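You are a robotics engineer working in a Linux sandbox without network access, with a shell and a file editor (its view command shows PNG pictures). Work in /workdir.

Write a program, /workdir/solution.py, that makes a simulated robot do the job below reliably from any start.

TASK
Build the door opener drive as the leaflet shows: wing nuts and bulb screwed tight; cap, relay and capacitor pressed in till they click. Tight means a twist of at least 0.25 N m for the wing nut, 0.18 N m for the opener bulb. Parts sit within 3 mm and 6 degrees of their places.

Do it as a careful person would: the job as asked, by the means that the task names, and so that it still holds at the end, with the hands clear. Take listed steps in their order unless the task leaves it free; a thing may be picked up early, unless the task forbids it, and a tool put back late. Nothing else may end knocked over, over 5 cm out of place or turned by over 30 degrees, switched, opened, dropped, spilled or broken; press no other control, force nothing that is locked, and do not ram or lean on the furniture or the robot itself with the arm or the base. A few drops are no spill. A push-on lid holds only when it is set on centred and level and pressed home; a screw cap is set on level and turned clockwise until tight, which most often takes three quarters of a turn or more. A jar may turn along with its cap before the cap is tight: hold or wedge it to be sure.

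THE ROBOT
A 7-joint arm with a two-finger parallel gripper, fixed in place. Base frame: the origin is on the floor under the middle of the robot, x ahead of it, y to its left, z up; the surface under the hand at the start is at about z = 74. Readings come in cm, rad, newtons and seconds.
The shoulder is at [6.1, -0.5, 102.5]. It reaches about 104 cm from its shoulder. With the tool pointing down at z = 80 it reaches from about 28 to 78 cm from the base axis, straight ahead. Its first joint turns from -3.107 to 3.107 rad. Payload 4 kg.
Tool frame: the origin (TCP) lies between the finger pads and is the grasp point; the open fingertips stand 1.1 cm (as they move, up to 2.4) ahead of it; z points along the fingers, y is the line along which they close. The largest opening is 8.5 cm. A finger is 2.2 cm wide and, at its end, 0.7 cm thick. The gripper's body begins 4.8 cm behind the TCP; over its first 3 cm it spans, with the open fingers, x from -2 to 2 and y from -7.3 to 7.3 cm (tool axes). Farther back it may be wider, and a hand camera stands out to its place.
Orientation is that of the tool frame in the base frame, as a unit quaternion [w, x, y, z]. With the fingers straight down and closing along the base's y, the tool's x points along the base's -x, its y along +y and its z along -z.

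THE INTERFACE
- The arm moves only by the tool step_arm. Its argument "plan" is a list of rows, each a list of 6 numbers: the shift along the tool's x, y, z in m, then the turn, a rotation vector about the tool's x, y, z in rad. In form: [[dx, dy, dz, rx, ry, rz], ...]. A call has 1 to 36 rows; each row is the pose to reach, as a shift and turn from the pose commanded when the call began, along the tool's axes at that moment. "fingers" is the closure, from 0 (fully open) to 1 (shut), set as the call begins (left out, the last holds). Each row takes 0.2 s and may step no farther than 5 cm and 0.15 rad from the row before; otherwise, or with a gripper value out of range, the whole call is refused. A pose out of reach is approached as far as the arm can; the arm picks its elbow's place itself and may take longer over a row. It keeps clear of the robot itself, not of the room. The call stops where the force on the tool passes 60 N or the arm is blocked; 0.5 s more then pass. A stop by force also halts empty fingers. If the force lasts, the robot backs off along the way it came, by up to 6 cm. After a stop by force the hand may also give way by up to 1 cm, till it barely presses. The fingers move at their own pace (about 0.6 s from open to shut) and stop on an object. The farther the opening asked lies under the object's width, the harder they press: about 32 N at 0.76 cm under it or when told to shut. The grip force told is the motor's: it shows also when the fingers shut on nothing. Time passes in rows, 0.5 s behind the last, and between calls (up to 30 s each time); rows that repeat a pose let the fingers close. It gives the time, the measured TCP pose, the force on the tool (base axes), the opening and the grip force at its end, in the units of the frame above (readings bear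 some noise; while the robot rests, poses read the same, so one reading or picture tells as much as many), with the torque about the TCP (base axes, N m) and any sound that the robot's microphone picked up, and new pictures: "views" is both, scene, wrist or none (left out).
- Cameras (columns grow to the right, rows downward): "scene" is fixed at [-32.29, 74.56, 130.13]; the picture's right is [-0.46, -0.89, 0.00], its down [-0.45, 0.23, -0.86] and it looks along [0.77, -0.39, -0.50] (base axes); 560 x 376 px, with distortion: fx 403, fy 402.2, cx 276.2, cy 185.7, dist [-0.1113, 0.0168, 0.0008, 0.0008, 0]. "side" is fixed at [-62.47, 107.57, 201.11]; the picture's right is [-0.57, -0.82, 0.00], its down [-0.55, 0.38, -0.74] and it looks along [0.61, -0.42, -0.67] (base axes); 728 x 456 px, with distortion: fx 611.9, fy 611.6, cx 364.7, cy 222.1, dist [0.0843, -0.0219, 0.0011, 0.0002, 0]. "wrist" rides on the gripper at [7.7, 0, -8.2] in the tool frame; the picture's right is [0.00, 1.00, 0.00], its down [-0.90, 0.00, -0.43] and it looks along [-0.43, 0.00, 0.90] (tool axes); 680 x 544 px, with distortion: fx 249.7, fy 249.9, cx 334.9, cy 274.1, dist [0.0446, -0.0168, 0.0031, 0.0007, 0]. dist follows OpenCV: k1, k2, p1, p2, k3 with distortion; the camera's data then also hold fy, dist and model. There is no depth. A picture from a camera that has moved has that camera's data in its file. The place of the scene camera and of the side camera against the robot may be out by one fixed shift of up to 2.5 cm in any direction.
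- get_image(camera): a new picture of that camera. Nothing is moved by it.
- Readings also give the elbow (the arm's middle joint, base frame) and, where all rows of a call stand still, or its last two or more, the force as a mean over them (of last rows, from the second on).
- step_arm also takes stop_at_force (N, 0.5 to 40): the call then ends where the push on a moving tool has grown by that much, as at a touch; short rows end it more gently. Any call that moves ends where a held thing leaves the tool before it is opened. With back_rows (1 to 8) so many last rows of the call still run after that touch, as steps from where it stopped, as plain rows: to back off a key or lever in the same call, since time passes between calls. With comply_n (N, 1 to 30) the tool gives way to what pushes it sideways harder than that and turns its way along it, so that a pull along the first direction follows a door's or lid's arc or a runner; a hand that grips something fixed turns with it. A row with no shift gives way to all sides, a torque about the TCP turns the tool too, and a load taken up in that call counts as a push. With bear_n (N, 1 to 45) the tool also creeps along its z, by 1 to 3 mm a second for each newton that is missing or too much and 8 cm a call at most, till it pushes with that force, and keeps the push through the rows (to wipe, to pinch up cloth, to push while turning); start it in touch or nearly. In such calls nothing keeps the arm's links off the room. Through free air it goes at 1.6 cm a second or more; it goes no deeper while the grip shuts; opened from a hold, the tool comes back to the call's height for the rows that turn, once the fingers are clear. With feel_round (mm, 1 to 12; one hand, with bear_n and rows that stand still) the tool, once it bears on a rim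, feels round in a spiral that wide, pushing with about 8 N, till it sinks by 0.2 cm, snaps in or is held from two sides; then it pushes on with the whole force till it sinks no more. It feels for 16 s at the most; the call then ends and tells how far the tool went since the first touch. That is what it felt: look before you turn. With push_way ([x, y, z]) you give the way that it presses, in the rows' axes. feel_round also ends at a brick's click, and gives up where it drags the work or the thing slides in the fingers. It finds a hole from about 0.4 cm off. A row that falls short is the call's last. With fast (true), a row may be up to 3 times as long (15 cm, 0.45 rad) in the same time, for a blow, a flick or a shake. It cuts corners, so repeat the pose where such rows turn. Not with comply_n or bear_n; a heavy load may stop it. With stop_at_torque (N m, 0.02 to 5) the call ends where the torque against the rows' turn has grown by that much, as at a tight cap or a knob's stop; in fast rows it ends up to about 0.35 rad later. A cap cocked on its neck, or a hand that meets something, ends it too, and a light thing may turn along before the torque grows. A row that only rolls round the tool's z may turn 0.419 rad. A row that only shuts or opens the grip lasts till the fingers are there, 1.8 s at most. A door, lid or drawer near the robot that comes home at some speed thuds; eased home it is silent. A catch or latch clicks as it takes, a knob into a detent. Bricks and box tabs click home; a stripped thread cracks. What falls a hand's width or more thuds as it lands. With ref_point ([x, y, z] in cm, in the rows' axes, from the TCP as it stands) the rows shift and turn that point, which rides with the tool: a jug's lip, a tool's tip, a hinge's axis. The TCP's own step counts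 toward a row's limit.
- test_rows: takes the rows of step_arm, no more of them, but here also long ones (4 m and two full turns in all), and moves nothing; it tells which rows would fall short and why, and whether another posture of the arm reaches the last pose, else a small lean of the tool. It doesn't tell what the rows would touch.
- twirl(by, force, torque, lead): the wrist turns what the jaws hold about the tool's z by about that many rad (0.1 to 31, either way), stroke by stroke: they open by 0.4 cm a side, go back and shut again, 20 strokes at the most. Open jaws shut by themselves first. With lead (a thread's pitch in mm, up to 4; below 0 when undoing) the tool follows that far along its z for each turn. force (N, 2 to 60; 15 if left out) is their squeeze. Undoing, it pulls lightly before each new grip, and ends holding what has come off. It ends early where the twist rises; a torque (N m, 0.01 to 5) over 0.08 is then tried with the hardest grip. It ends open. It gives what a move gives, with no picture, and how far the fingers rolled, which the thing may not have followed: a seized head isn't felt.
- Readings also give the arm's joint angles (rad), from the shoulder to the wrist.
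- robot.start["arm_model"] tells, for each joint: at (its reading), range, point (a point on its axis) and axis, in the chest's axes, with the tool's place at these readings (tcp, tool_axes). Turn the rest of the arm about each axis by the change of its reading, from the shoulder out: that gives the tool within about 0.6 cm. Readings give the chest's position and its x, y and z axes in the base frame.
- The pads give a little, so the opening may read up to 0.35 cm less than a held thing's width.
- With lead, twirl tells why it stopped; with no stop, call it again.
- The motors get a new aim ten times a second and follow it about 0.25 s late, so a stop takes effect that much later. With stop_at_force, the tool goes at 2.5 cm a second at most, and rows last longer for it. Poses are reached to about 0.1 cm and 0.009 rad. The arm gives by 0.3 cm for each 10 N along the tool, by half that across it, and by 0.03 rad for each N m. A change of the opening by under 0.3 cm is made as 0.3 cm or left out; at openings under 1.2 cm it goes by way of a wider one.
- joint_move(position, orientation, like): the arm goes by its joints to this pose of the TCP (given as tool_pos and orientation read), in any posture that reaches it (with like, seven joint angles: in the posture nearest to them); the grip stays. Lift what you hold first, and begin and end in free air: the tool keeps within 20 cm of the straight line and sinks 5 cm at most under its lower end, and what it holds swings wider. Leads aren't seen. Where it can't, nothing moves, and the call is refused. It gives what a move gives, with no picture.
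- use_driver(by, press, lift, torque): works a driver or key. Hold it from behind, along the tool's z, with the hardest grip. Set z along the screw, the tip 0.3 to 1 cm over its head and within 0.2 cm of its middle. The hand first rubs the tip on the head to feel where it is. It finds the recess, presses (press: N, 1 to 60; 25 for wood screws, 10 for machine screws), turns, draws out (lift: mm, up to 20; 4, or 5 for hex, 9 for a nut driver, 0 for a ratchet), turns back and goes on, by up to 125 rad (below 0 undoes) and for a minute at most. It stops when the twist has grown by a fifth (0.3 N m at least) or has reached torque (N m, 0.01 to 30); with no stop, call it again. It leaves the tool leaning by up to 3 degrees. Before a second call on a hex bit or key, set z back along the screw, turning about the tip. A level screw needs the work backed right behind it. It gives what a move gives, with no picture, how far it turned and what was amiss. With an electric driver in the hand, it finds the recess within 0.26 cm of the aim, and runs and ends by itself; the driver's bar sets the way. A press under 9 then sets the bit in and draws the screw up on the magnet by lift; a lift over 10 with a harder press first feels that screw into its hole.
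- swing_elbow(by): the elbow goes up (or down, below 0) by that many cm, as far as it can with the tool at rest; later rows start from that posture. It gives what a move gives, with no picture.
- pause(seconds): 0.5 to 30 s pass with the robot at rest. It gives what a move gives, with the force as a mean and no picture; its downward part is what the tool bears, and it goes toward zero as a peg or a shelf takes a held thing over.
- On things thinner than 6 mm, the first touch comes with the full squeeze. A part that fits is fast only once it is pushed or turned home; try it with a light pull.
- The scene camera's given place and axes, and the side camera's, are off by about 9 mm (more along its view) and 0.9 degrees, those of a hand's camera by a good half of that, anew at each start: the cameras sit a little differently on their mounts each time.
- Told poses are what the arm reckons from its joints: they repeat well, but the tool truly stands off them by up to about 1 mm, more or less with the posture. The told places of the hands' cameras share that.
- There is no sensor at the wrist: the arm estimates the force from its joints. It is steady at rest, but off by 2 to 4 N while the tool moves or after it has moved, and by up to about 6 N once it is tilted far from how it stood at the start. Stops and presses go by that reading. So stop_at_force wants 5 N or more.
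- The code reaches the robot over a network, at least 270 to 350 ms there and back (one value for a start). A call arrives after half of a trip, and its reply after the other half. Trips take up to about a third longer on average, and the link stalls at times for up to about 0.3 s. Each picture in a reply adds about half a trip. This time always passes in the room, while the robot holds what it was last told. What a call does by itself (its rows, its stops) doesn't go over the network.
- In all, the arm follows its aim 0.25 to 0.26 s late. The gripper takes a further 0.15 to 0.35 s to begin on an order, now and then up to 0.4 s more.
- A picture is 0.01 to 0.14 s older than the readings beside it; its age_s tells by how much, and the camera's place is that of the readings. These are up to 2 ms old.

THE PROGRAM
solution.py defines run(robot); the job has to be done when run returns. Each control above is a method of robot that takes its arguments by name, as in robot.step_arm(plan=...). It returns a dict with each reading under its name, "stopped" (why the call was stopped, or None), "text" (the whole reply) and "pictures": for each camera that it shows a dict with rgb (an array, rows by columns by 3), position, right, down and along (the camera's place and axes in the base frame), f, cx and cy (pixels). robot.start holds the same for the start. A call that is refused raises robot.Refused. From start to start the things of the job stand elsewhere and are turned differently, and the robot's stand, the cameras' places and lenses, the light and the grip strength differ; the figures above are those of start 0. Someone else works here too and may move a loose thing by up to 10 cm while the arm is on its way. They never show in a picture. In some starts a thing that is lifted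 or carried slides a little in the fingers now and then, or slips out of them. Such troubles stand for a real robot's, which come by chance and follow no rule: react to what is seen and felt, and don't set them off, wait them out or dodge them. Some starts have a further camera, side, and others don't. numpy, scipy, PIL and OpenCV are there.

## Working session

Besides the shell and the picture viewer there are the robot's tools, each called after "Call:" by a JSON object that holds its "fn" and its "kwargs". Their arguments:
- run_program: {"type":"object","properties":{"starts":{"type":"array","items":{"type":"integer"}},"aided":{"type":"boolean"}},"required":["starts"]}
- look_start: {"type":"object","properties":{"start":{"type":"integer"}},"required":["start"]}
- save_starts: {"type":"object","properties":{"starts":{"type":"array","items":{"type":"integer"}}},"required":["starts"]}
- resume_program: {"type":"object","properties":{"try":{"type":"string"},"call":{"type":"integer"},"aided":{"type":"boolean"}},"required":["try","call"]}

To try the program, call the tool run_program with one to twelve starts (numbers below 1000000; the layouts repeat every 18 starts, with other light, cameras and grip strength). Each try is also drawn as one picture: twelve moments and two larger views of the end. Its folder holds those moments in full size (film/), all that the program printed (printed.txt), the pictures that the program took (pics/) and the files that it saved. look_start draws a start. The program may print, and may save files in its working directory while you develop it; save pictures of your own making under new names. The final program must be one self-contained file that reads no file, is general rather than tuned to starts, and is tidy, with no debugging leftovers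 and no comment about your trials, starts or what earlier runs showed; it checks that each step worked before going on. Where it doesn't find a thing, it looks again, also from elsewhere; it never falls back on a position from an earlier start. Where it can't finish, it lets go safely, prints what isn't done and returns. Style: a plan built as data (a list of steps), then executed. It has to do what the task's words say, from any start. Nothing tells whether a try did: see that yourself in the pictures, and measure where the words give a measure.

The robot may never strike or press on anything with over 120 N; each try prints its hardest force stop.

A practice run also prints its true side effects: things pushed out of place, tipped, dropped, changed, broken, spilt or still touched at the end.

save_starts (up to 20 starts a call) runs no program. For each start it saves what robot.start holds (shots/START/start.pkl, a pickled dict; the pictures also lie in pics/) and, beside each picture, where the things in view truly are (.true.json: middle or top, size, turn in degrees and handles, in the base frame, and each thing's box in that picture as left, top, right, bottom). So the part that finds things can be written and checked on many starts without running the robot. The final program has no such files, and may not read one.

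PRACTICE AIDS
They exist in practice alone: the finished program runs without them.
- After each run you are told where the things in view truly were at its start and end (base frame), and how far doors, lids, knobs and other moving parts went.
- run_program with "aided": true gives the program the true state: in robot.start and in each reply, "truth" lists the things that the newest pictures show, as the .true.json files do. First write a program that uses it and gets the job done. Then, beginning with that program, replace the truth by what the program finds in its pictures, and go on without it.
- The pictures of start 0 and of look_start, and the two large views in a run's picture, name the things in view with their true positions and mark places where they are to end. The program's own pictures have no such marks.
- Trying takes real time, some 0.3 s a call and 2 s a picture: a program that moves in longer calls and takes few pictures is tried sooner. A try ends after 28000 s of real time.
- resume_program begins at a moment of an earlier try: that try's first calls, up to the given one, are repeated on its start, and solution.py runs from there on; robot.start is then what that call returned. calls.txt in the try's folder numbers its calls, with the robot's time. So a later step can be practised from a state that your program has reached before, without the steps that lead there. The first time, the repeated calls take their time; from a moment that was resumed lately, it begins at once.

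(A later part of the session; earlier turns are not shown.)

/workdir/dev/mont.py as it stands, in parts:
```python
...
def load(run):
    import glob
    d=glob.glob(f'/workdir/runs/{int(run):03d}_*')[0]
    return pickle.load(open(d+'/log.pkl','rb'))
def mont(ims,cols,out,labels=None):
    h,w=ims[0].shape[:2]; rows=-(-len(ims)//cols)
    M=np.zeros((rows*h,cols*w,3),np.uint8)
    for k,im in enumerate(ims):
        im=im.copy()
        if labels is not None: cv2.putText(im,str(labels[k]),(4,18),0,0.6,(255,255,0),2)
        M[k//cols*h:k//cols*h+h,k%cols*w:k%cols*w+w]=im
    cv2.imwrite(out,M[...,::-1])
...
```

```bash
cd /workdir; ls; ls dev src shots/0 shots/0/pics; cat dev/lib0.py; cat dev/vis0.py; cat dev/mont.py; cat dev/truth.py
```

```text
dev
pics
runs
shots
solution.py
src
start0
dev:
fit0.py
lib0.py
m4.pkl
mont.py
pr.py
t1.py
t10.py
t2.py
t3.py
t4.py
t5.py
t6.py
t7.py
t8.py
t9.py
truth.py
vis0.py
ws.py

shots/0:
pics
start.pkl

shots/0/pics:
000_scene.json
000_scene.png
000_scene.true.json
000_side.json
000_side.png
000_side.true.json
000_wrist.json
000_wrist.png
000_wrist.true.json

src:
import numpy as np, pickle, os, sys, time
from scipy.spatial.transform import Rotation as Rot

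def quat_R(q):
    return Rot.from_quat([q[1],q[2],q[3],q[0]]).as_matrix()
def R_quat(R):
    q=Rot.from_matrix(R).as_quat(); return [float(q[3]),float(q[0]),float(q[1]),float(q[2])]
def rot(v): return Rot.from_rotvec(v).as_matrix()
def Rz(a): return rot([0,0,a])
def Ry(a): return rot([0,a,0])
def Rx(a): return rot([a,0,0])
FLIP=np.diag([1.,-1,-1])
SH=np.array([6.,0,102.5])
def azim(p): return np.arctan2(p[1]-SH[1],p[0]-SH[0])
def wrap(a): return (a+np.pi)%(2*np.pi)-np.pi
def hand(phi,lean=0.0,toward=0.0):
    """camera side = phi; fingers lean toward"""
    return Rz(toward)@Ry(-lean)@Rz(phi-toward)@FLIP
def lean_for(p,maxd=70):
    a=azim(p)
    for l in np.radians(np.arange(0,60,1.)):
        w=np.array(p)-31*hand(0,l,a)[:,2]
        if np.linalg.norm(w-SH)<maxd: return l
    return l
class Arm:
    def __init__(s,robot):
        s.r=robot; s.last=robot.start; s.sync(); s.log=[]
    def sync(s):
        s.p=np.array(s.last['tool_pos'],float); s.R=quat_R(s.last['orientation'])
    def send(s,poses,**kw):
        for i in range(0,len(poses),36):
            ch=poses[i:i+36]
            plan=[[*map(float,s.R.T@(p-s.p)/100),*map(float,Rot.from_matrix(s.R.T@R).as_rotvec())] for p,R in ch]
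            k=dict(kw)
            if i+36<len(poses): k.pop('views',None)
            s.last=s.r.step_arm(plan=plan,**k)
            s.p,s.R=ch[-1]
            if s.last['stopped'] or 'short' in s.last['text']:
                print('STOP',s.last['stopped'],[l for l in s.last['text'].split('\n') if 'short' in l]); s.sync(); break
        if s.last.get('pictures'): s.log.append({k:v for k,v in s.last.items()})
        return s.last
    def go(s,p,R=None,step=4.0,turn=0.12,hold=0,**kw):
        R=s.R if R is None else R
        p=np.array(p,float)
        w=Rot.from_matrix(s.R.T@R).as_rotvec()
        n=int(max(1,np.ceil(np.linalg.norm(p-s.p)/step),np.ceil(np.linalg.norm(w)/turn)))
        return s.send([(s.p+(p-s.p)*k/n,s.R@rot(w*k/n)) for k in range(1,n+1)]+[(p,R)]*hold,**kw)
    def polar(s,p,R,**kw):
        """arc about the shoulder; roll never passes the camera-inward direction"""
        p=np.array(p,float)
        def split(p,R):
            a=azim(p); Rl=Rz(-a)@R@FLIP
            z=Rl[:,2]; ax=np.cross([0,0,1],z); n=np.linalg.norm(ax)
            sw=ax/n*np.arctan2(n,z[2]) if n>1e-9 else np.zeros(3)
            T=rot(sw).T@Rl
            return np.array([a,np.hypot(*(p-SH)[:2]),p[2],sw[0],sw[1],np.arctan2(T[1,0],T[0,0])])
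        def join(v):
            return np.array([SH[0]+v[1]*np.cos(v[0]),SH[1]+v[1]*np.sin(v[0]),v[2]]),Rz(v[0])@rot([v[3],v[4],0])@Rz(v[5])@FLIP
        A,B=split(s.p,s.R),split(p,R)
        n=1
        while True:
            P=[(s.p,s.R)]+[join(A+(B-A)*k/n) for k in range(1,n+1)]
            if all(np.linalg.norm(a[0]-b[0])<4.5 and Rot.from_matrix(a[1].T@b[1]).magnitude()<0.14 for a,b in zip(P,P[1:])): break
            n+=1
        return s.send(P[1:],**kw)
    def brief(s,tag=''):
        r=s.last
        print(tag,'t',r['clock'],'p',r['tool_pos'],'err',np.round(np.array(r['tool_pos'])-s.p,2),'F',r['contact_force'],'T',r['torque'],'w',r['width'],r['finger_force'],'q',r['joint angles'],r['stopped'] or '')
    def dump(s):
        pickle.dump(s.log,open('log.pkl','wb'))

def tip(w): return 1.1+np.sqrt(5.6**2-(w/2-0.6)**2)-np.sqrt(5.6**2-3.65**2)
class Exp(Arm):
    def __init__(s,robot,C=(48.083,33.941),yaw=-45):
        super().__init__(robot); s.C=np.array([*C,74.]); s.yaw=np.radians(yaw); s.A=Rz(s.yaw); s.off=np.array([-0.0,-0.0,0])
    def ch(s,x,y,z): return s.C+s.A@np.array([x,y,z])
    def truth(s,name,near=None):
        T=[t for t in s.last.get('truth') or [] if t['name'].endswith(name)]
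        if near is not None: T.sort(key=lambda t:np.linalg.norm(np.array(t['centre'][:2])-near[:2]))
        return T[0] if T else None
    def snap(s,tag='',name=None,views='wrist'):
        s.go(s.p,views=views); s.brief(f'[{len(s.log)-1}] {tag}')
        if name: print('    ',s.truth(name,s.p))
    def grip(s,w,n=4):
        s.send([(s.p,s.R)]*n,fingers=float(np.clip(1-w/8.5,0,1)))
    def extra(s):
        known=('clock','tool_pos','orientation','contact_force','torque','width','finger_force','joint','elbow','chest')
        print('     >>',[l for l in s.last['text'].split('\n') if not l.startswith(known)])
    def up(s,z): s.go([s.p[0],s.p[1],z])
    def over(s,p,R,z=97):
        if s.p[2]<z-0.5: s.up(z)
        s.polar([p[0],p[1],z],R)
    def pick(s,xy,ztip,phi,w,gap=1.6,name=None):
        R=hand(phi); p=np.array([xy[0],xy[1],74+ztip+tip(w)])
        s.over(p,R); s.go(p+[0,0,4],fingers=1-min(8.5,w+gap)/8.5); s.snap('before',name)
        s.go(p,step=1.0,stop_at_force=10); s.grip(0); s.snap('gripped',name)
        s.go(p+[0,0,3],step=1.5); s.snap('lifted',name)
    def lower(s,z,step=0.15,f=8):
        s.go([s.p[0],s.p[1],z],step=step,stop_at_force=f); s.brief('lowered'); s.extra()
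        return s.last['stopped']
    def call(s,name,**kw):
        s.last=getattr(s.r,name)(**kw); s.sync(); s.brief(name); s.extra()
    def feel(s,n=10,w=4):
        s.call('step_arm',plan=[[0]*6]*4,bear_n=n,feel_round=w)
    def put(a,name,ztip,w,zseat,phi=None,zentry=None,xy=(-1.55,-1.9),zrel=None,clear=97,release=True):
        phi=a.yaw+np.pi/2 if phi is None else phi
        h=ztip+tip(w)
        p=a.ch(*xy,zentry+h+0.4)
        a.over(p,hand(phi),z=clear); a.go(p+[0,0,1]); a.go(p,step=0.5); a.snap('above',name)
        goal=74+(zseat-0.4 if zrel is None else zrel)+h
        a.lower(goal); print('   bottom at',round(a.last['tool_pos'][2]-74-h,2))
        if a.last['tool_pos'][2]-74-h>(zseat if zrel is None else zrel)+0.35:
            a.snap('stuck',name); a.feel(); print('   bottom at',round(a.last['tool_pos'][2]-74-h,2))
            if a.last['tool_pos'][2]>goal: a.lower(goal); print('   bottom at',round(a.last['tool_pos'][2]-74-h,2))
        a.snap('seated',name)
        if release: a.grip(w+1.0); a.go(a.p+[0,0,4],step=1); a.snap('released',name)

class Kin:
    def __init__(s,start):
        m=start['arm_model']; s.q0=np.array(m['at']); A=np.array(start['chest axes']).T; c=np.array(start['chest position'])
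        s.pt=np.array(m['point'])@A.T+c; ax=np.array(m['axis'])@A.T; s.ax=ax/np.linalg.norm(ax,axis=1)[:,None]
        s.p=A@np.array(m['tcp'])+c; s.R=A@np.array(m['tool_axes']).T; s.lim=np.array(m['range'])
    def fk(s,q):
        R=np.eye(3); t=np.zeros(3); ax=[]; pt=[]
        for a,p,M in zip(s.ax,s.pt,Rot.from_rotvec(s.ax*(q-s.q0)[:,None]).as_matrix()):
            ax.append(R@a); pt.append(R@p+t); t=t+R@(p-M@p); R=R@M
        return R@s.p+t,R@s.R,np.array(ax),np.array(pt)
    def guess(s,p,R):
        w=np.array(p)-30.95*R[:,2]-SH; d=np.linalg.norm(w); a=np.arctan2(w[1],w[0]); L1,L2=42.08,31.43
        c=(d*d-L1*L1-L2*L2)/(2*L1*L2)
        if abs(c)>1: return None
        q4=np.arccos(c); q2=np.arccos(w[2]/d)-np.arctan2(L2*np.sin(q4),L1+L2*c)
        F=(Rz(a)@Ry(q2+q4)).T@R
        q6=np.arccos(np.clip(F[2,2],-1,1)); t=np.arctan2(F[1,2],F[0,2])
        G=(Rz(t)@Ry(q6)).T@F
        return np.array([a,q2,0,q4,-t,q6,wrap(np.pi-np.arctan2(G[1,0],G[0,0]))])
def jmove(a,p,R):
    q=a.kin.guess(p,R); a.last=a.r.joint_move(position=[float(x) for x in p],orientation=R_quat(R),like=[float(x) for x in q])
    a.p,a.R=np.array(p,float),R
    if a.last['stopped']: a.extra(); a.sync()
def over(s,p,R,z=97):
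    if s.p[2]<z-0.5: s.up(z)
    jmove(s,[p[0],p[1],z],R)
Exp.over=over
def roll(a,ang,dz=0,per=0.3,**kw):
    n=int(np.ceil(abs(ang)/per))
    return a.send([(a.p+[0,0,dz*k/n],a.R@Rz(ang*k/n)) for k in range(1,n+1)],**kw)
Exp.roll=roll
def grip(s,w,n=1): s.send([(s.p,s.R)]*n,fingers=float(np.clip(1-w/8.5,0,1)))
Exp.grip=grip
def pull_in(p,R,d=71.0):
    p=np.array(p,float); w=p-30.95*R[:,2]-SH; h=np.sqrt(d*d-w[2]**2); r=np.hypot(*w[:2])
    if r>h: p[:2]-=w[:2]/r*(r-h)
    return p
def up(s,z): s.go(pull_in([s.p[0],s.p[1],z],s.R))
def over(s,p,R,z=93):
    if s.p[2]<z-0.5: s.up(z)
    jmove(s,pull_in([p[0],p[1],z],R),R)
Exp.up=up; Exp.over=over
def guess(s,p,R):
    w=np.array(p)-30.95*R[:,2]-SH; d=np.linalg.norm(w); a=np.arctan2(w[1],w[0]); L1,L2=42.08,31.43
    c=(d*d-L1*L1-L2*L2)/(2*L1*L2)
    if abs(c)>1: return None
    q4=np.arccos(c); q2=np.arccos(w[2]/d)-np.arctan2(L2*np.sin(q4),L1+L2*c)
    F=(Rz(a)@Ry(q2+q4)).T@R
    q6=np.arccos(np.clip(F[2,2],-1,1)); t=np.arctan2(F[1,2],F[0,2])
    if abs(t)>2.0: t=wrap(t+np.pi); q6=-q6
    G=(Rz(t)@Ry(q6)).T@F
    return np.array([a,q2,0,q4,-t,q6,wrap(np.pi-np.arctan2(G[1,0],G[0,0]))])
Kin.guess=guess
def grasp(s,p,R,w,name,gap=1.6,z=93):
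    p=np.array(p,float); pre=p-R[:,2]*4
    s.over(pre,R,z); s.go(pre,fingers=1-min(8.5,w+gap)/8.5); s.snap('before',name)
    s.go(p,step=1.0,stop_at_force=10); s.grip(0); s.snap('gripped',name)
    s.go(pull_in(p+[0,0,3],R,72.5),step=1.5); s.snap('lifted',name)
Exp.grasp=grasp
def press(a,name,f=30,deep=1.5,way=None):
    a.go(a.p+[0,0,-deep],step=0.1,stop_at_force=f); a.brief('pressed'); a.extra(); a.snap('pressed',name)
Exp.press=press
_jm=jmove
def jmove(a,p,R,depth=0):
    q=a.kin.guess(p,R); q0=np.array(a.last['joint angles'])
    P=np.array([a.kin.fk(q0+(q-q0)*k/20)[0] for k in range(21)]); sink=min(P[0,2],P[-1,2])-P[:,2].min()
    if sink>2 and depth<2:
        pm,Rm=a.kin.fk((q0+q)/2)[:2]; pm[2]=max(P[0,2],P[-1,2]); jmove(a,pull_in(pm,Rm),Rm,depth+1); jmove(a,p,R,depth+1)
    else: _jm(a,p,R)
import numpy as np, cv2, pickle, time
from scipy.spatial.transform import Rotation as Rot
from scipy.optimize import least_squares
from mont import load, mont
def rot(v): return Rot.from_rotvec(v).as_matrix()
class View:
    def __init__(s,pic,mount):
        s.rgb=pic['rgb']; s.p0=np.array(pic['position'],float)
        R=np.array([pic['right'],pic['down'],pic['along']],float).T
        u,_,vt=np.linalg.svd(R); s.R0=u@vt
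        s.K=np.array([[pic['f'],0,pic['cx']],[0,pic['fy'],pic['cy']],[0,0,1]]); s.dist=np.array(pic['dist'],float)
        s.set(mount)
    def set(s,m):
        s.p=s.p0+s.R0@m[:3]; s.R=s.R0@rot(m[3:6])
    def proj(s,X):
        c=(np.asarray(X,float)-s.p)@s.R
        z=np.maximum(c[...,2],1e-3); x=c[...,0]/z; y=c[...,1]/z
        r2=np.minimum(x*x+y*y,4.0); k1,k2,p1,p2,_=s.dist
        g=1+k1*r2+k2*r2*r2
        return np.stack([s.K[0,0]*(x*g+2*p1*x*y+p2*(r2+2*x*x))+s.K[0,2],s.K[1,1]*(y*g+p1*(r2+2*y*y)+2*p2*x*y)+s.K[1,2]],-1)
    def norm(s,uv):
        uv=np.asarray(uv,float)
        return cv2.undistortPointsIter(uv.reshape(-1,1,2),s.K,s.dist,None,None,(3,30,1e-8)).reshape(uv.shape)
    def ray(s,uv):
        n=s.norm(uv); d=np.concatenate([n,np.ones(n.shape[:-1]+(1,))],-1)@s.R.T
        return d/np.linalg.norm(d,axis=-1,keepdims=True)
    def at(s,uv,z):
        d=s.ray(uv); return s.p+d*((z-s.p[2])/d[...,2])[...,None]
    def ortho(s,o,ex,ey,w,h,res,img=None):
        u,v=np.meshgrid((np.arange(w)-(w-1)/2)*res,(np.arange(h)-(h-1)/2)*res)
        uv=s.proj(np.asarray(o)+u[...,None]*ex+v[...,None]*ey).astype(np.float32)
        return cv2.remap(s.rgb if img is None else img,uv[...,0],uv[...,1],cv2.INTER_CUBIC)
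def tri(vs,uvs):
    A=np.zeros((3,3)); b=np.zeros(3)
    for v,uv in zip(vs,uvs):
        d=v.ray(np.array(uv,float)); P=np.eye(3)-np.outer(d,d); A+=P; b+=P@v.p
    return np.linalg.solve(A,b)
def features(v):
    res=0.1; c=v.at(np.array([340.,230]),74.); n=700
    ex,ey=np.array([1.,0,0]),np.array([0,-1.,0])
    g=cv2.cvtColor(v.rgb,cv2.COLOR_RGB2GRAY)
    m=np.zeros(g.shape,np.uint8); m[5:305,5:-5]=255; m[:440,270:410]=255
    o=v.ortho(c,ex,ey,n,n,res,g); mo=(v.ortho(c,ex,ey,n,n,res,m)>250).astype(np.uint8)
    k,d=cv2.SIFT_create(1500,contrastThreshold=0.015).detectAndCompute(o,mo)
    P=np.array([q.pt for q in k])-0.25
    X=c+((P[:,0]-(n-1)/2)*res)[:,None]*ex+((P[:,1]-(n-1)/2)*res)[:,None]*ey
    return v.proj(X),d,X,np.array([q.size for q in k])
def calibrate(V,prior=1.0):
    F=[features(v) for v in V]; bf=cv2.BFMatcher()
    I=[];J=[];A=[];B=[]
    for i in range(len(V)):
        for j in range(i):
            for a,b in bf.knnMatch(F[i][1],F[j][1],k=2):
                if a.distance<0.7*b.distance and np.linalg.norm(F[i][2][a.queryIdx]-F[j][2][a.trainIdx])<4 and F[i][3][a.queryIdx]<15:
                    I.append(i);J.append(j);A.append(F[i][0][a.queryIdx]);B.append(F[j][0][a.trainIdx])
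    I,J=np.array(I),np.array(J); h=lambda n:np.c_[n,np.ones(len(n))]
    a=h(V[0].norm(np.array(A))); b=h(V[0].norm(np.array(B)))
    R0=np.array([v.R0 for v in V]); p0=np.array([v.p0 for v in V])
    def geo(m):
        p=p0+R0@m[:3]; R=R0@rot(m[3:6])
        if len(m)>6: p=p+m[6:].reshape(-1,3)
        da=np.einsum('nij,nj->ni',R[I],a); db=np.einsum('nij,nj->ni',R[J],b)
        return p[I],da,p[J],db
    def res(m):
        pa,da,pb,db=geo(m); n=np.cross(da,db); n/=np.linalg.norm(n,axis=1)[:,None]+1e-9
        t=pa-pb; la=np.cross(t,db); lb=np.cross(t,da)
        e=(da*la).sum(1)/np.sqrt((la*la).sum(1)+(lb*lb).sum(1))*250
        return e
    def full(m,sc):
        e=res(m); return np.r_[np.sign(e)*sc*np.sqrt(np.log1p((e/sc)**2)),m[:3]/0.5,m[3:6]/0.01,m[6:]/0.03]
    m=np.zeros(6)
    for sc in (3,1,0.5):
        m=least_squares(full,m,args=(sc,)).x
    print('  rigid',np.median(abs(res(m))),m.round(4))
    m=least_squares(full,np.r_[m,np.zeros(3*len(V))],args=(0.5,)).x
    print('  offs',m[6:].reshape(-1,3).std(0).round(3))
    r=res(m); print(len(r),'matches; med',np.median(abs(r)),'mount',m[:6].round(4))
    pa,da,pb,db=geo(m); n=np.cross(da,db); t=(np.cross(pb-pa,db)*n).sum(1)/(n*n).sum(1); X=pa+da*t[:,None]
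    return m,X[abs(r)<0.5],I,J,r
if __name__=='__main__':
    L=load(4)
    for idx in [range(5),range(17),range(44),[0,1,2,3,4,19,20,27,28]]:
        V=[View(L[i]['pictures']['wrist'],np.zeros(6)) for i in idx]
        t=time.time(); m,X,I,J,r=calibrate(V); print(time.time()-t)
        hh,e=np.histogram(X[:,2],np.arange(72,77,0.05)); k=np.argsort(-hh)[:6]; print(sorted(zip(e[k].round(2).tolist(),hh[k].tolist())))
import sys,pickle,numpy as np,cv2
def load(run):
    import glob
    d=glob.glob(f'/workdir/runs/{int(run):03d}_*')[0]
    return pickle.load(open(d+'/log.pkl','rb'))
def mont(ims,cols,out,labels=None):
    h,w=ims[0].shape[:2]; rows=-(-len(ims)//cols)
    M=np.zeros((rows*h,cols*w,3),np.uint8)
    for k,im in enumerate(ims):
        im=im.copy()
        if labels is not None: cv2.putText(im,str(labels[k]),(4,18),0,0.6,(255,255,0),2)
        M[k//cols*h:k//cols*h+h,k%cols*w:k%cols*w+w]=im
    cv2.imwrite(out,M[...,::-1])
if __name__=='__main__':
    L=load(sys.argv[1]); idx=eval(sys.argv[2]); cols=int(sys.argv[3])
    box=eval(sys.argv[4]) if len(sys.argv)>4 else (0,0,680,544); sc=float(sys.argv[5]) if len(sys.argv)>5 else 1
    ims=[cv2.resize(L[i]['pictures']['wrist']['rgb'][box[1]:box[3],box[0]:box[2]],None,fx=sc,fy=sc,interpolation=cv2.INTER_CUBIC if sc>1 else cv2.INTER_AREA) for i in idx]
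    mont(ims,cols,'/workdir/pics/a.png',list(idx))
import json,glob,numpy as np
def truth(s):
    T={}
    for f in glob.glob(f'/workdir/shots/{s}/pics/*.true.json'):
        for t in json.load(open(f))['things']:
            T[(t['name'],tuple(t['centre']))]=t
    return list(T.values())
```

```bash
cd /workdir; cat solution.py; cat dev/fit0.py; cat shots/0/pics/*wrist.true.json | head -120
```

```text
exec(open('/workdir/dev/lib0.py').read())
def run(robot):
    a=Exp(robot); D=np.radians; a.kin=Kin(pickle.load(open('/workdir/shots/5/start.pkl','rb')))
    ez=np.array([0,0,1.])
    a.grip(6.2); a.snap('released','bulb'); a.go(a.p-a.R[:,2]*5); a.snap('back','bulb'); a.up(93)
    t=a.truth('bulb'); p=a.ch(11.67,4.40,0)-[0.05,-0.03,0]; p[2]=t['centre'][2]+1.9+tip(4.6)-1.3
    R=hand(D(100)); jmove(a,[p[0],p[1],95],hand(D(-20))); jmove(a,[p[0],p[1],93],R); a.go(p+4*ez); a.snap('over','bulb'); a.go(p,step=1,stop_at_force=10); a.grip(0); a.snap('gripped','bulb')
    for k in range(12):
        a.roll(np.pi,per=0.3,dz=-0.12,stop_at_torque=0.35); a.brief('turn'); a.extra(); st=a.last['stopped']; a.snap('turn','bulb')
        if st: break
        a.grip(6.0); a.roll(-np.pi,per=0.4); a.grip(0)
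    for k in range(5):
        a.roll(D(6),per=0.03); a.snap('more','bulb'); a.extra()
    a.grip(6.2); a.up(95); a.snap('done','bulb',views='both')
    a.dump()
from vis0 import *
from scipy.ndimage import map_coordinates
def circle(x,y,z,r,n=40):
    a=np.arange(n)*2*np.pi/n
    return np.c_[x+r*np.cos(a),y+r*np.sin(a),z+0*a],np.c_[-np.sin(a),np.cos(a),0*a]
def seg(a,b,n=8):
    a,b=np.array(a,float),np.array(b,float); t=(np.arange(n)+1)/(n+1)
    return a+(b-a)*t[:,None],np.tile((b-a)/np.linalg.norm(b-a),(n,1))
def poly(P,n=8):
    return cat([seg(P[i],P[(i+1)%len(P)],n) for i in range(len(P))])
def rect(x,y,z,w,h,n=8): return poly([[x-w/2,y-h/2,z],[x+w/2,y-h/2,z],[x+w/2,y+h/2,z],[x-w/2,y+h/2,z]],n)
def ngon(x,y,z,r,k,a0,n=4): return poly([[x+r*np.cos(a0+2*np.pi*i/k),y+r*np.sin(a0+2*np.pi*i/k),z] for i in range(k)],n)
def cat(L): return np.vstack([l[0] for l in L]),np.vstack([l[1] for l in L])
def measure(v,X,T,rad):
    uv=v.proj(X); t=v.proj(X+T*0.01)-uv; t/=np.linalg.norm(t,axis=1)[:,None]+1e-12; n=np.c_[-t[:,1],t[:,0]]
    s=np.arange(-rad-1,rad+1.01,0.25)
    if not hasattr(v,'f'): v.f=cv2.GaussianBlur(v.rgb.astype(np.float32),(0,0),0.6)
    P=0
    for o in (-1,0,1):
        q=(uv[:,None]+n[:,None]*s[None,:,None]+t[:,None]*o).astype(np.float32)
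        P=P+cv2.remap(v.f,q[...,0],q[...,1],cv2.INTER_CUBIC)/3
    g=np.linalg.norm(P[:,4:]-P[:,:-4],axis=2); s=s[2:-2]
    pk=(g[:,1:-1]>=g[:,2:])&(g[:,1:-1]>g[:,:-2])
    sc=np.where(pk,g[:,1:-1]*np.exp(-0.5*(s[1:-1]/rad*1.3)**2),0); k=sc.argmax(1)+1; i=np.arange(len(k))
    a,b,c=g[i,k-1],g[i,k],g[i,k+1]; d=s[k]+0.25*0.5*(a-c)/np.minimum(a-2*b+c,-1e-6)
    ok=(sc.max(1)>3)&(uv[:,0]>5)&(uv[:,0]<675)&(uv[:,1]>5)&((uv[:,1]<315)|((abs(uv[:,0]-340)<85)&(uv[:,1]<450)))
    return uv+n*d[:,None],n,ok
def fit(fn,x0,V,O=np.zeros(3),A=np.eye(3),rads=(4,3,2,1.5,1.5),show=None,sc=0.5):
    x=np.array(x0,float)
    def W(x,v):
        import inspect
        X,T=fn(x,(v.p-O)@A) if len(inspect.signature(fn).parameters)>1 else fn(x)
        return O+X@A.T,T@A.T
    for rad in rads:
        M=[measure(v,*W(x,v),rad) for v in V]
        def res(x): return np.concatenate([((v.proj(W(x,v)[0])-q)*n).sum(1)[ok] for v,(q,n,ok) in zip(V,M)])
        xs=x.copy()
        r=least_squares(lambda x:np.r_[res(x),(x-xs)*0.3],x,loss='cauchy',f_scale=sc*max(1,rad/2)); x=r.x
    e=res(x)
    if show is not None:
        for v in V[:show[1]]: show[0].append(overlay(v,W(x,v)[0]))
    return x,np.median(abs(e)),len(e)
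def overlay(v,X,size=300,margin=1.5):
    uv=v.proj(X); c=(uv.max(0)+uv.min(0))/2; h=(uv.max(0)-uv.min(0)).max()/2*margin+3; k=size/2/h
    im=cv2.warpAffine(v.rgb,np.array([[k,0,size/2-k*c[0]],[0,k,size/2-k*c[1]]]),(size,size),flags=cv2.INTER_CUBIC)
    im=np.clip(255*(im/255.)**0.7,0,255).astype(np.uint8)
    for q in (uv-c)*k+size/2: cv2.circle(im,tuple(np.round(q).astype(int).tolist()),1,(0,255,0),-1)
    return im
{"time_s": 0.0, "things": [{"name": "flanged bearing", "centre": [27.2, 35.0, 75.0], "size": [2.8, 2.8, 2.1], "yaw": 139.0, "tilt": 0, "foot_top_z": [74.0, 76.1], "box": [429, 88, 451, 115]}, {"name": "flanged bearing", "centre": [30.5, 53.8, 75.0], "size": [2.8, 2.8, 2.1], "yaw": -141.0, "tilt": 0, "foot_top_z": [74.0, 76.1], "box": [555, 116, 584, 140]}, {"name": "drive shaft", "centre": [34.3, 62.6, 80.4], "size": [1.3, 1.3, 11.9], "yaw": -45.0, "tilt": 0, "foot_top_z": [74.5, 86.4], "box": [636, 153, 711, 168]}, {"name": "nylon gear", "centre": [22.2, 48.1, 75.6], "size": [6.4, 6.2, 3.2], "yaw": -57.0, "tilt": 0, "foot_top_z": [74.0, 77.2], "box": [515, 16, 582, 88]}, {"name": "shaft spacer", "centre": [25.9, 56.7, 74.6], "size": [2.2, 2.2, 1.2], "yaw": -46.0, "tilt": 0, "foot_top_z": [74.0, 75.2], "box": [586, 79, 612, 101]}, {"name": "bearing bridge", "centre": [20.8, 66.8, 75.3], "size": [14.6, 3.6, 0.8], "yaw": 45.0, "tilt": 0, "foot_top_z": [74.9, 75.7], "box": [650, -13, 706, 104]}, {"name": "chain sprocket", "centre": [86.0, 23.8, 74.8], "size": [4.0, 4.0, 1.6], "yaw": 173.0, "tilt": 0, "foot_top_z": [74.0, 75.6], "box": [339, 387, 357, 403]}, {"name": "control board", "centre": [76.5, 38.7, 74.8], "size": [9.0, 1.9, 7.0], "yaw": 48.0, "tilt": 95, "foot_top_z": [73.2, 76.5], "box": [395, 350, 421, 382]}, {"name": "wing nut", "centre": [73.8, 9.5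, 75.0], "size": [3.8, 1.8, 2.0], "yaw": -16.0, "tilt": 0, "foot_top_z": [74.0, 76.0], "box": [280, 351, 289, 367]}, {"name": "wing nut", "centre": [62.0, 6.1, 75.0], "size": [3.8, 1.8, 2.0], "yaw": -3.0, "tilt": 0, "foot_top_z": [74.0, 76.0], "box": [258, 305, 268, 323]}, {"name": "shaft cap", "centre": [56.1, 14.5, 74.8], "size": [1.8, 1.8, 1.6], "yaw": 127.0, "tilt": 0, "foot_top_z": [74.0, 75.6], "box": [297, 280, 308, 292]}, {"name": "motor capacitor", "centre": [38.2, 22.2, 75.7], "size": [3.4, 3.4, 6.2], "yaw": 173.0, "tilt": 90, "foot_top_z": [74.0, 77.4], "box": [331, 163, 358, 210]}, {"name": "motor relay", "centre": [52.5, 6.6, 75.5], "size": [2.8, 2.8, 3.0], "yaw": 165.0, "tilt": 0, "foot_top_z": [74.0, 77.0], "box": [247, 260, 268, 283]}, {"name": "opener bulb", "centre": [46.3, 15.0, 75.9], "size": [4.6, 4.6, 8.4], "yaw": -107.0, "tilt": 80, "foot_top_z": [72.5, 79.3], "box": [279, 220, 324, 256]}, {"name": "opener chassis", "centre": [44.5, 37.5, 78.6], "size": [33.0, 19.0, 9.3], "yaw": -45.0, "tilt": 0, "foot_top_z": [74.0, 83.3], "box": [328, 94, 559, 318]}]}
```

View /workdir/start0/pics/000_wrist.png

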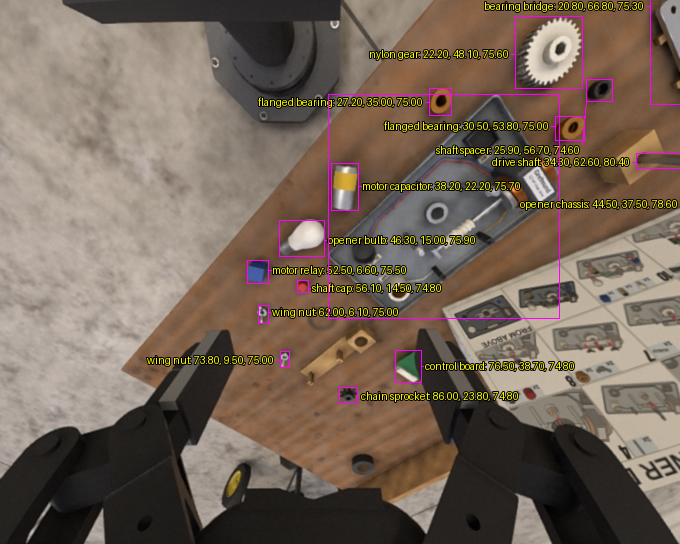

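```bash
cd /workdir; python3 - <<'E'
import pickle,cv2,numpy as np,sys
sys.path.insert(0,'dev')
from mont import *
ims=[]
for s in range(18):
    d=pickle.load(open(f'shots/{s}/start.pkl','rb'))
    ims.append(cv2.resize(d['pictures']['wrist']['rgb'],None,fx=0.5,fy=0.5,interpolation=cv2.INTER_AREA))
    print(s,d['tool_pos'],d['orientation'],list(d['pictures']),d['joint angles'],{k:round(d['pictures']['wrist'][k],1) for k in ('f','cx','cy')}, d['pictures']['wrist']['rgb'].shape)
mont(ims,5,'pics/a.png',list(range(18)))
print(d.keys()); print(d['pictures']['wrist'].keys())
E
```

```text
0 [41.26, 20.24, 108.86] [0.0, -0.001, 1.0, 0.0] ['scene', 'wrist', 'side'] [0.096, 0.274, -0.569, 1.445, 0.147, 1.464, 2.478] {'f': 249.7, 'cx': 334.9, 'cy': 274.1} (544, 680, 3)
1 [24.8, -38.74, 108.25] [0.0, 0.0, 1.0, 0.0] ['scene', 'wrist', 'side'] [-1.108, 0.284, 0.019, 1.403, -0.005, 1.454, -2.014] {'f': 249.7, 'cx': 334.9, 'cy': 274.1} (544, 680, 3)
2 [44.2, -12.58, 108.74] [0.0, 0.0, 1.0, 0.0] ['scene', 'wrist', 'side'] [-0.042, 0.216, 0.36, 1.489, -0.077, 1.45, -2.738] {'f': 249.7, 'cx': 334.9, 'cy': 274.1} (544, 680, 3)
3 [22.49, 40.1, 105.71] [0.0, -0.001, 1.0, 0.0] ['scene', 'wrist', 'side'] [1.18, 0.302, 0.003, 1.461, -0.002, 1.379, 1.967] {'f': 249.7, 'cx': 334.9, 'cy': 274.1} (544, 680, 3)
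4 [45.16, 8.88, 110.13] [0.001, -0.001, 1.0, 0.0] ['scene', 'wrist', 'side'] [-0.559, 0.424, -1.199, 1.417, 0.394, 1.562, 2.531] {'f': 249.7, 'cx': 334.9, 'cy': 274.1} (544, 680, 3)
5 [42.24, 6.38, 108.01] [-0.001, -0.002, 1.0, -0.001] ['scene', 'wrist', 'side'] [-0.785, 0.478, -1.466, 1.569, 0.475, 1.527, 2.454] {'f': 249.7, 'cx': 334.9, 'cy': 274.1} (544, 680, 3)
6 [17.07, 42.69, 100.23] [0.0, -0.001, 1.0, 0.0] ['scene', 'wrist', 'side'] [1.264, 0.356, -0.07, 1.566, 0.026, 1.22, 1.805] {'f': 249.7, 'cx': 334.9, 'cy': 274.1} (544, 680, 3)
7 [24.48, 38.92, 101.8] [0.0, 0.0, 1.0, 0.0] ['scene', 'wrist', 'side'] [1.121, 0.319, -0.007, 1.566, 0.002, 1.258, 2.016] {'f': 249.7, 'cx': 334.9, 'cy': 274.1} (544, 680, 3)
8 [24.02, 39.22, 103.89] [0.0, 0.0, 1.0, 0.0] ['scene', 'wrist', 'side'] [1.119, 0.307, -0.023, 1.513, 0.007, 1.321, 1.998] {'f': 249.7, 'cx': 334.9, 'cy': 274.1} (544, 680, 3)
9 [53.49, 9.49, 100.21] [0.0, 0.0, 1.0, 0.0] ['scene', 'wrist', 'side'] [-0.056, 0.485, -0.398, 1.405, 0.188, 1.288, 2.787] {'f': 249.7, 'cx': 334.9, 'cy': 274.1} (544, 680, 3)
10 [19.65, 41.61, 108.11] [0.0, -0.001, 1.0, 0.001] ['scene', 'wrist', 'side'] [1.251, 0.302, 0.002, 1.384, 0.0, 1.456, 1.892] {'f': 249.7, 'cx': 334.9, 'cy': 274.1} (544, 680, 3)
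11 [35.8, 28.59, 107.22] [-0.001, -0.002, 1.0, 0.0] ['scene', 'wrist', 'side'] [0.658, 0.253, -0.136, 1.482, 0.033, 1.41, 2.349] {'f': 249.7, 'cx': 334.9, 'cy': 274.1} (544, 680, 3)
12 [44.73, 10.81, 110.07] [0.001, 0.0, 1.0, 0.001] ['scene', 'wrist', 'side'] [-0.279, 0.29, -0.752, 1.422, 0.195, 1.504, 2.677] {'f': 249.7, 'cx': 334.9, 'cy': 274.1} (544, 680, 3)
13 [45.94, 2.22, 107.49] [0.0, 0.0, 1.0, 0.0] ['scene', 'wrist', 'side'] [-0.796, 0.698, -1.621, 1.492, 0.7, 1.663, 2.377] {'f': 249.7, 'cx': 334.9, 'cy': 274.1} (544, 680, 3)
14 [28.16, 36.35, 105.71] [0.0, 0.0, 1.0, 0.0] ['scene', 'wrist', 'side'] [0.976, 0.286, -0.059, 1.485, 0.017, 1.372, 2.103] {'f': 249.7, 'cx': 334.9, 'cy': 274.1} (544, 680, 3)
15 [0.9, 45.51, 107.8] [0.0, 0.001, 1.0, -0.001] ['scene', 'wrist', 'side'] [1.67, 0.354, -0.014, 1.319, 0.005, 1.47, 1.456] {'f': 249.7, 'cx': 334.9, 'cy': 274.1} (544, 680, 3)
16 [27.25, 37.04, 106.06] [0.0, 0.0, 1.0, 0.0] ['scene', 'wrist', 'side'] [1.004, 0.286, -0.059, 1.471, 0.017, 1.384, 2.079] {'f': 249.7, 'cx': 334.9, 'cy': 274.1} (544, 680, 3)
17 [45.71, 4.73, 105.22] [0.0, -0.001, 1.0, 0.0] ['scene', 'wrist', 'side'] [-0.641, 0.417, -1.108, 1.555, 0.377, 1.403, 2.646] {'f': 249.7, 'cx': 334.9, 'cy': 274.1} (544, 680, 3)
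dict_keys(['stopped', 'text', 'clock', 'tool_pos', 'orientation', 'contact_force', 'torque', 'width', 'finger_force', 'joint angles', 'elbow', 'chest position', 'chest axes', 'pictures', 'arm_model'])
dict_keys(['position', 'right', 'down', 'along', 'f', 'cx', 'cy', 'fy', 'dist', 'model', 'age_s', 'rgb'])
```

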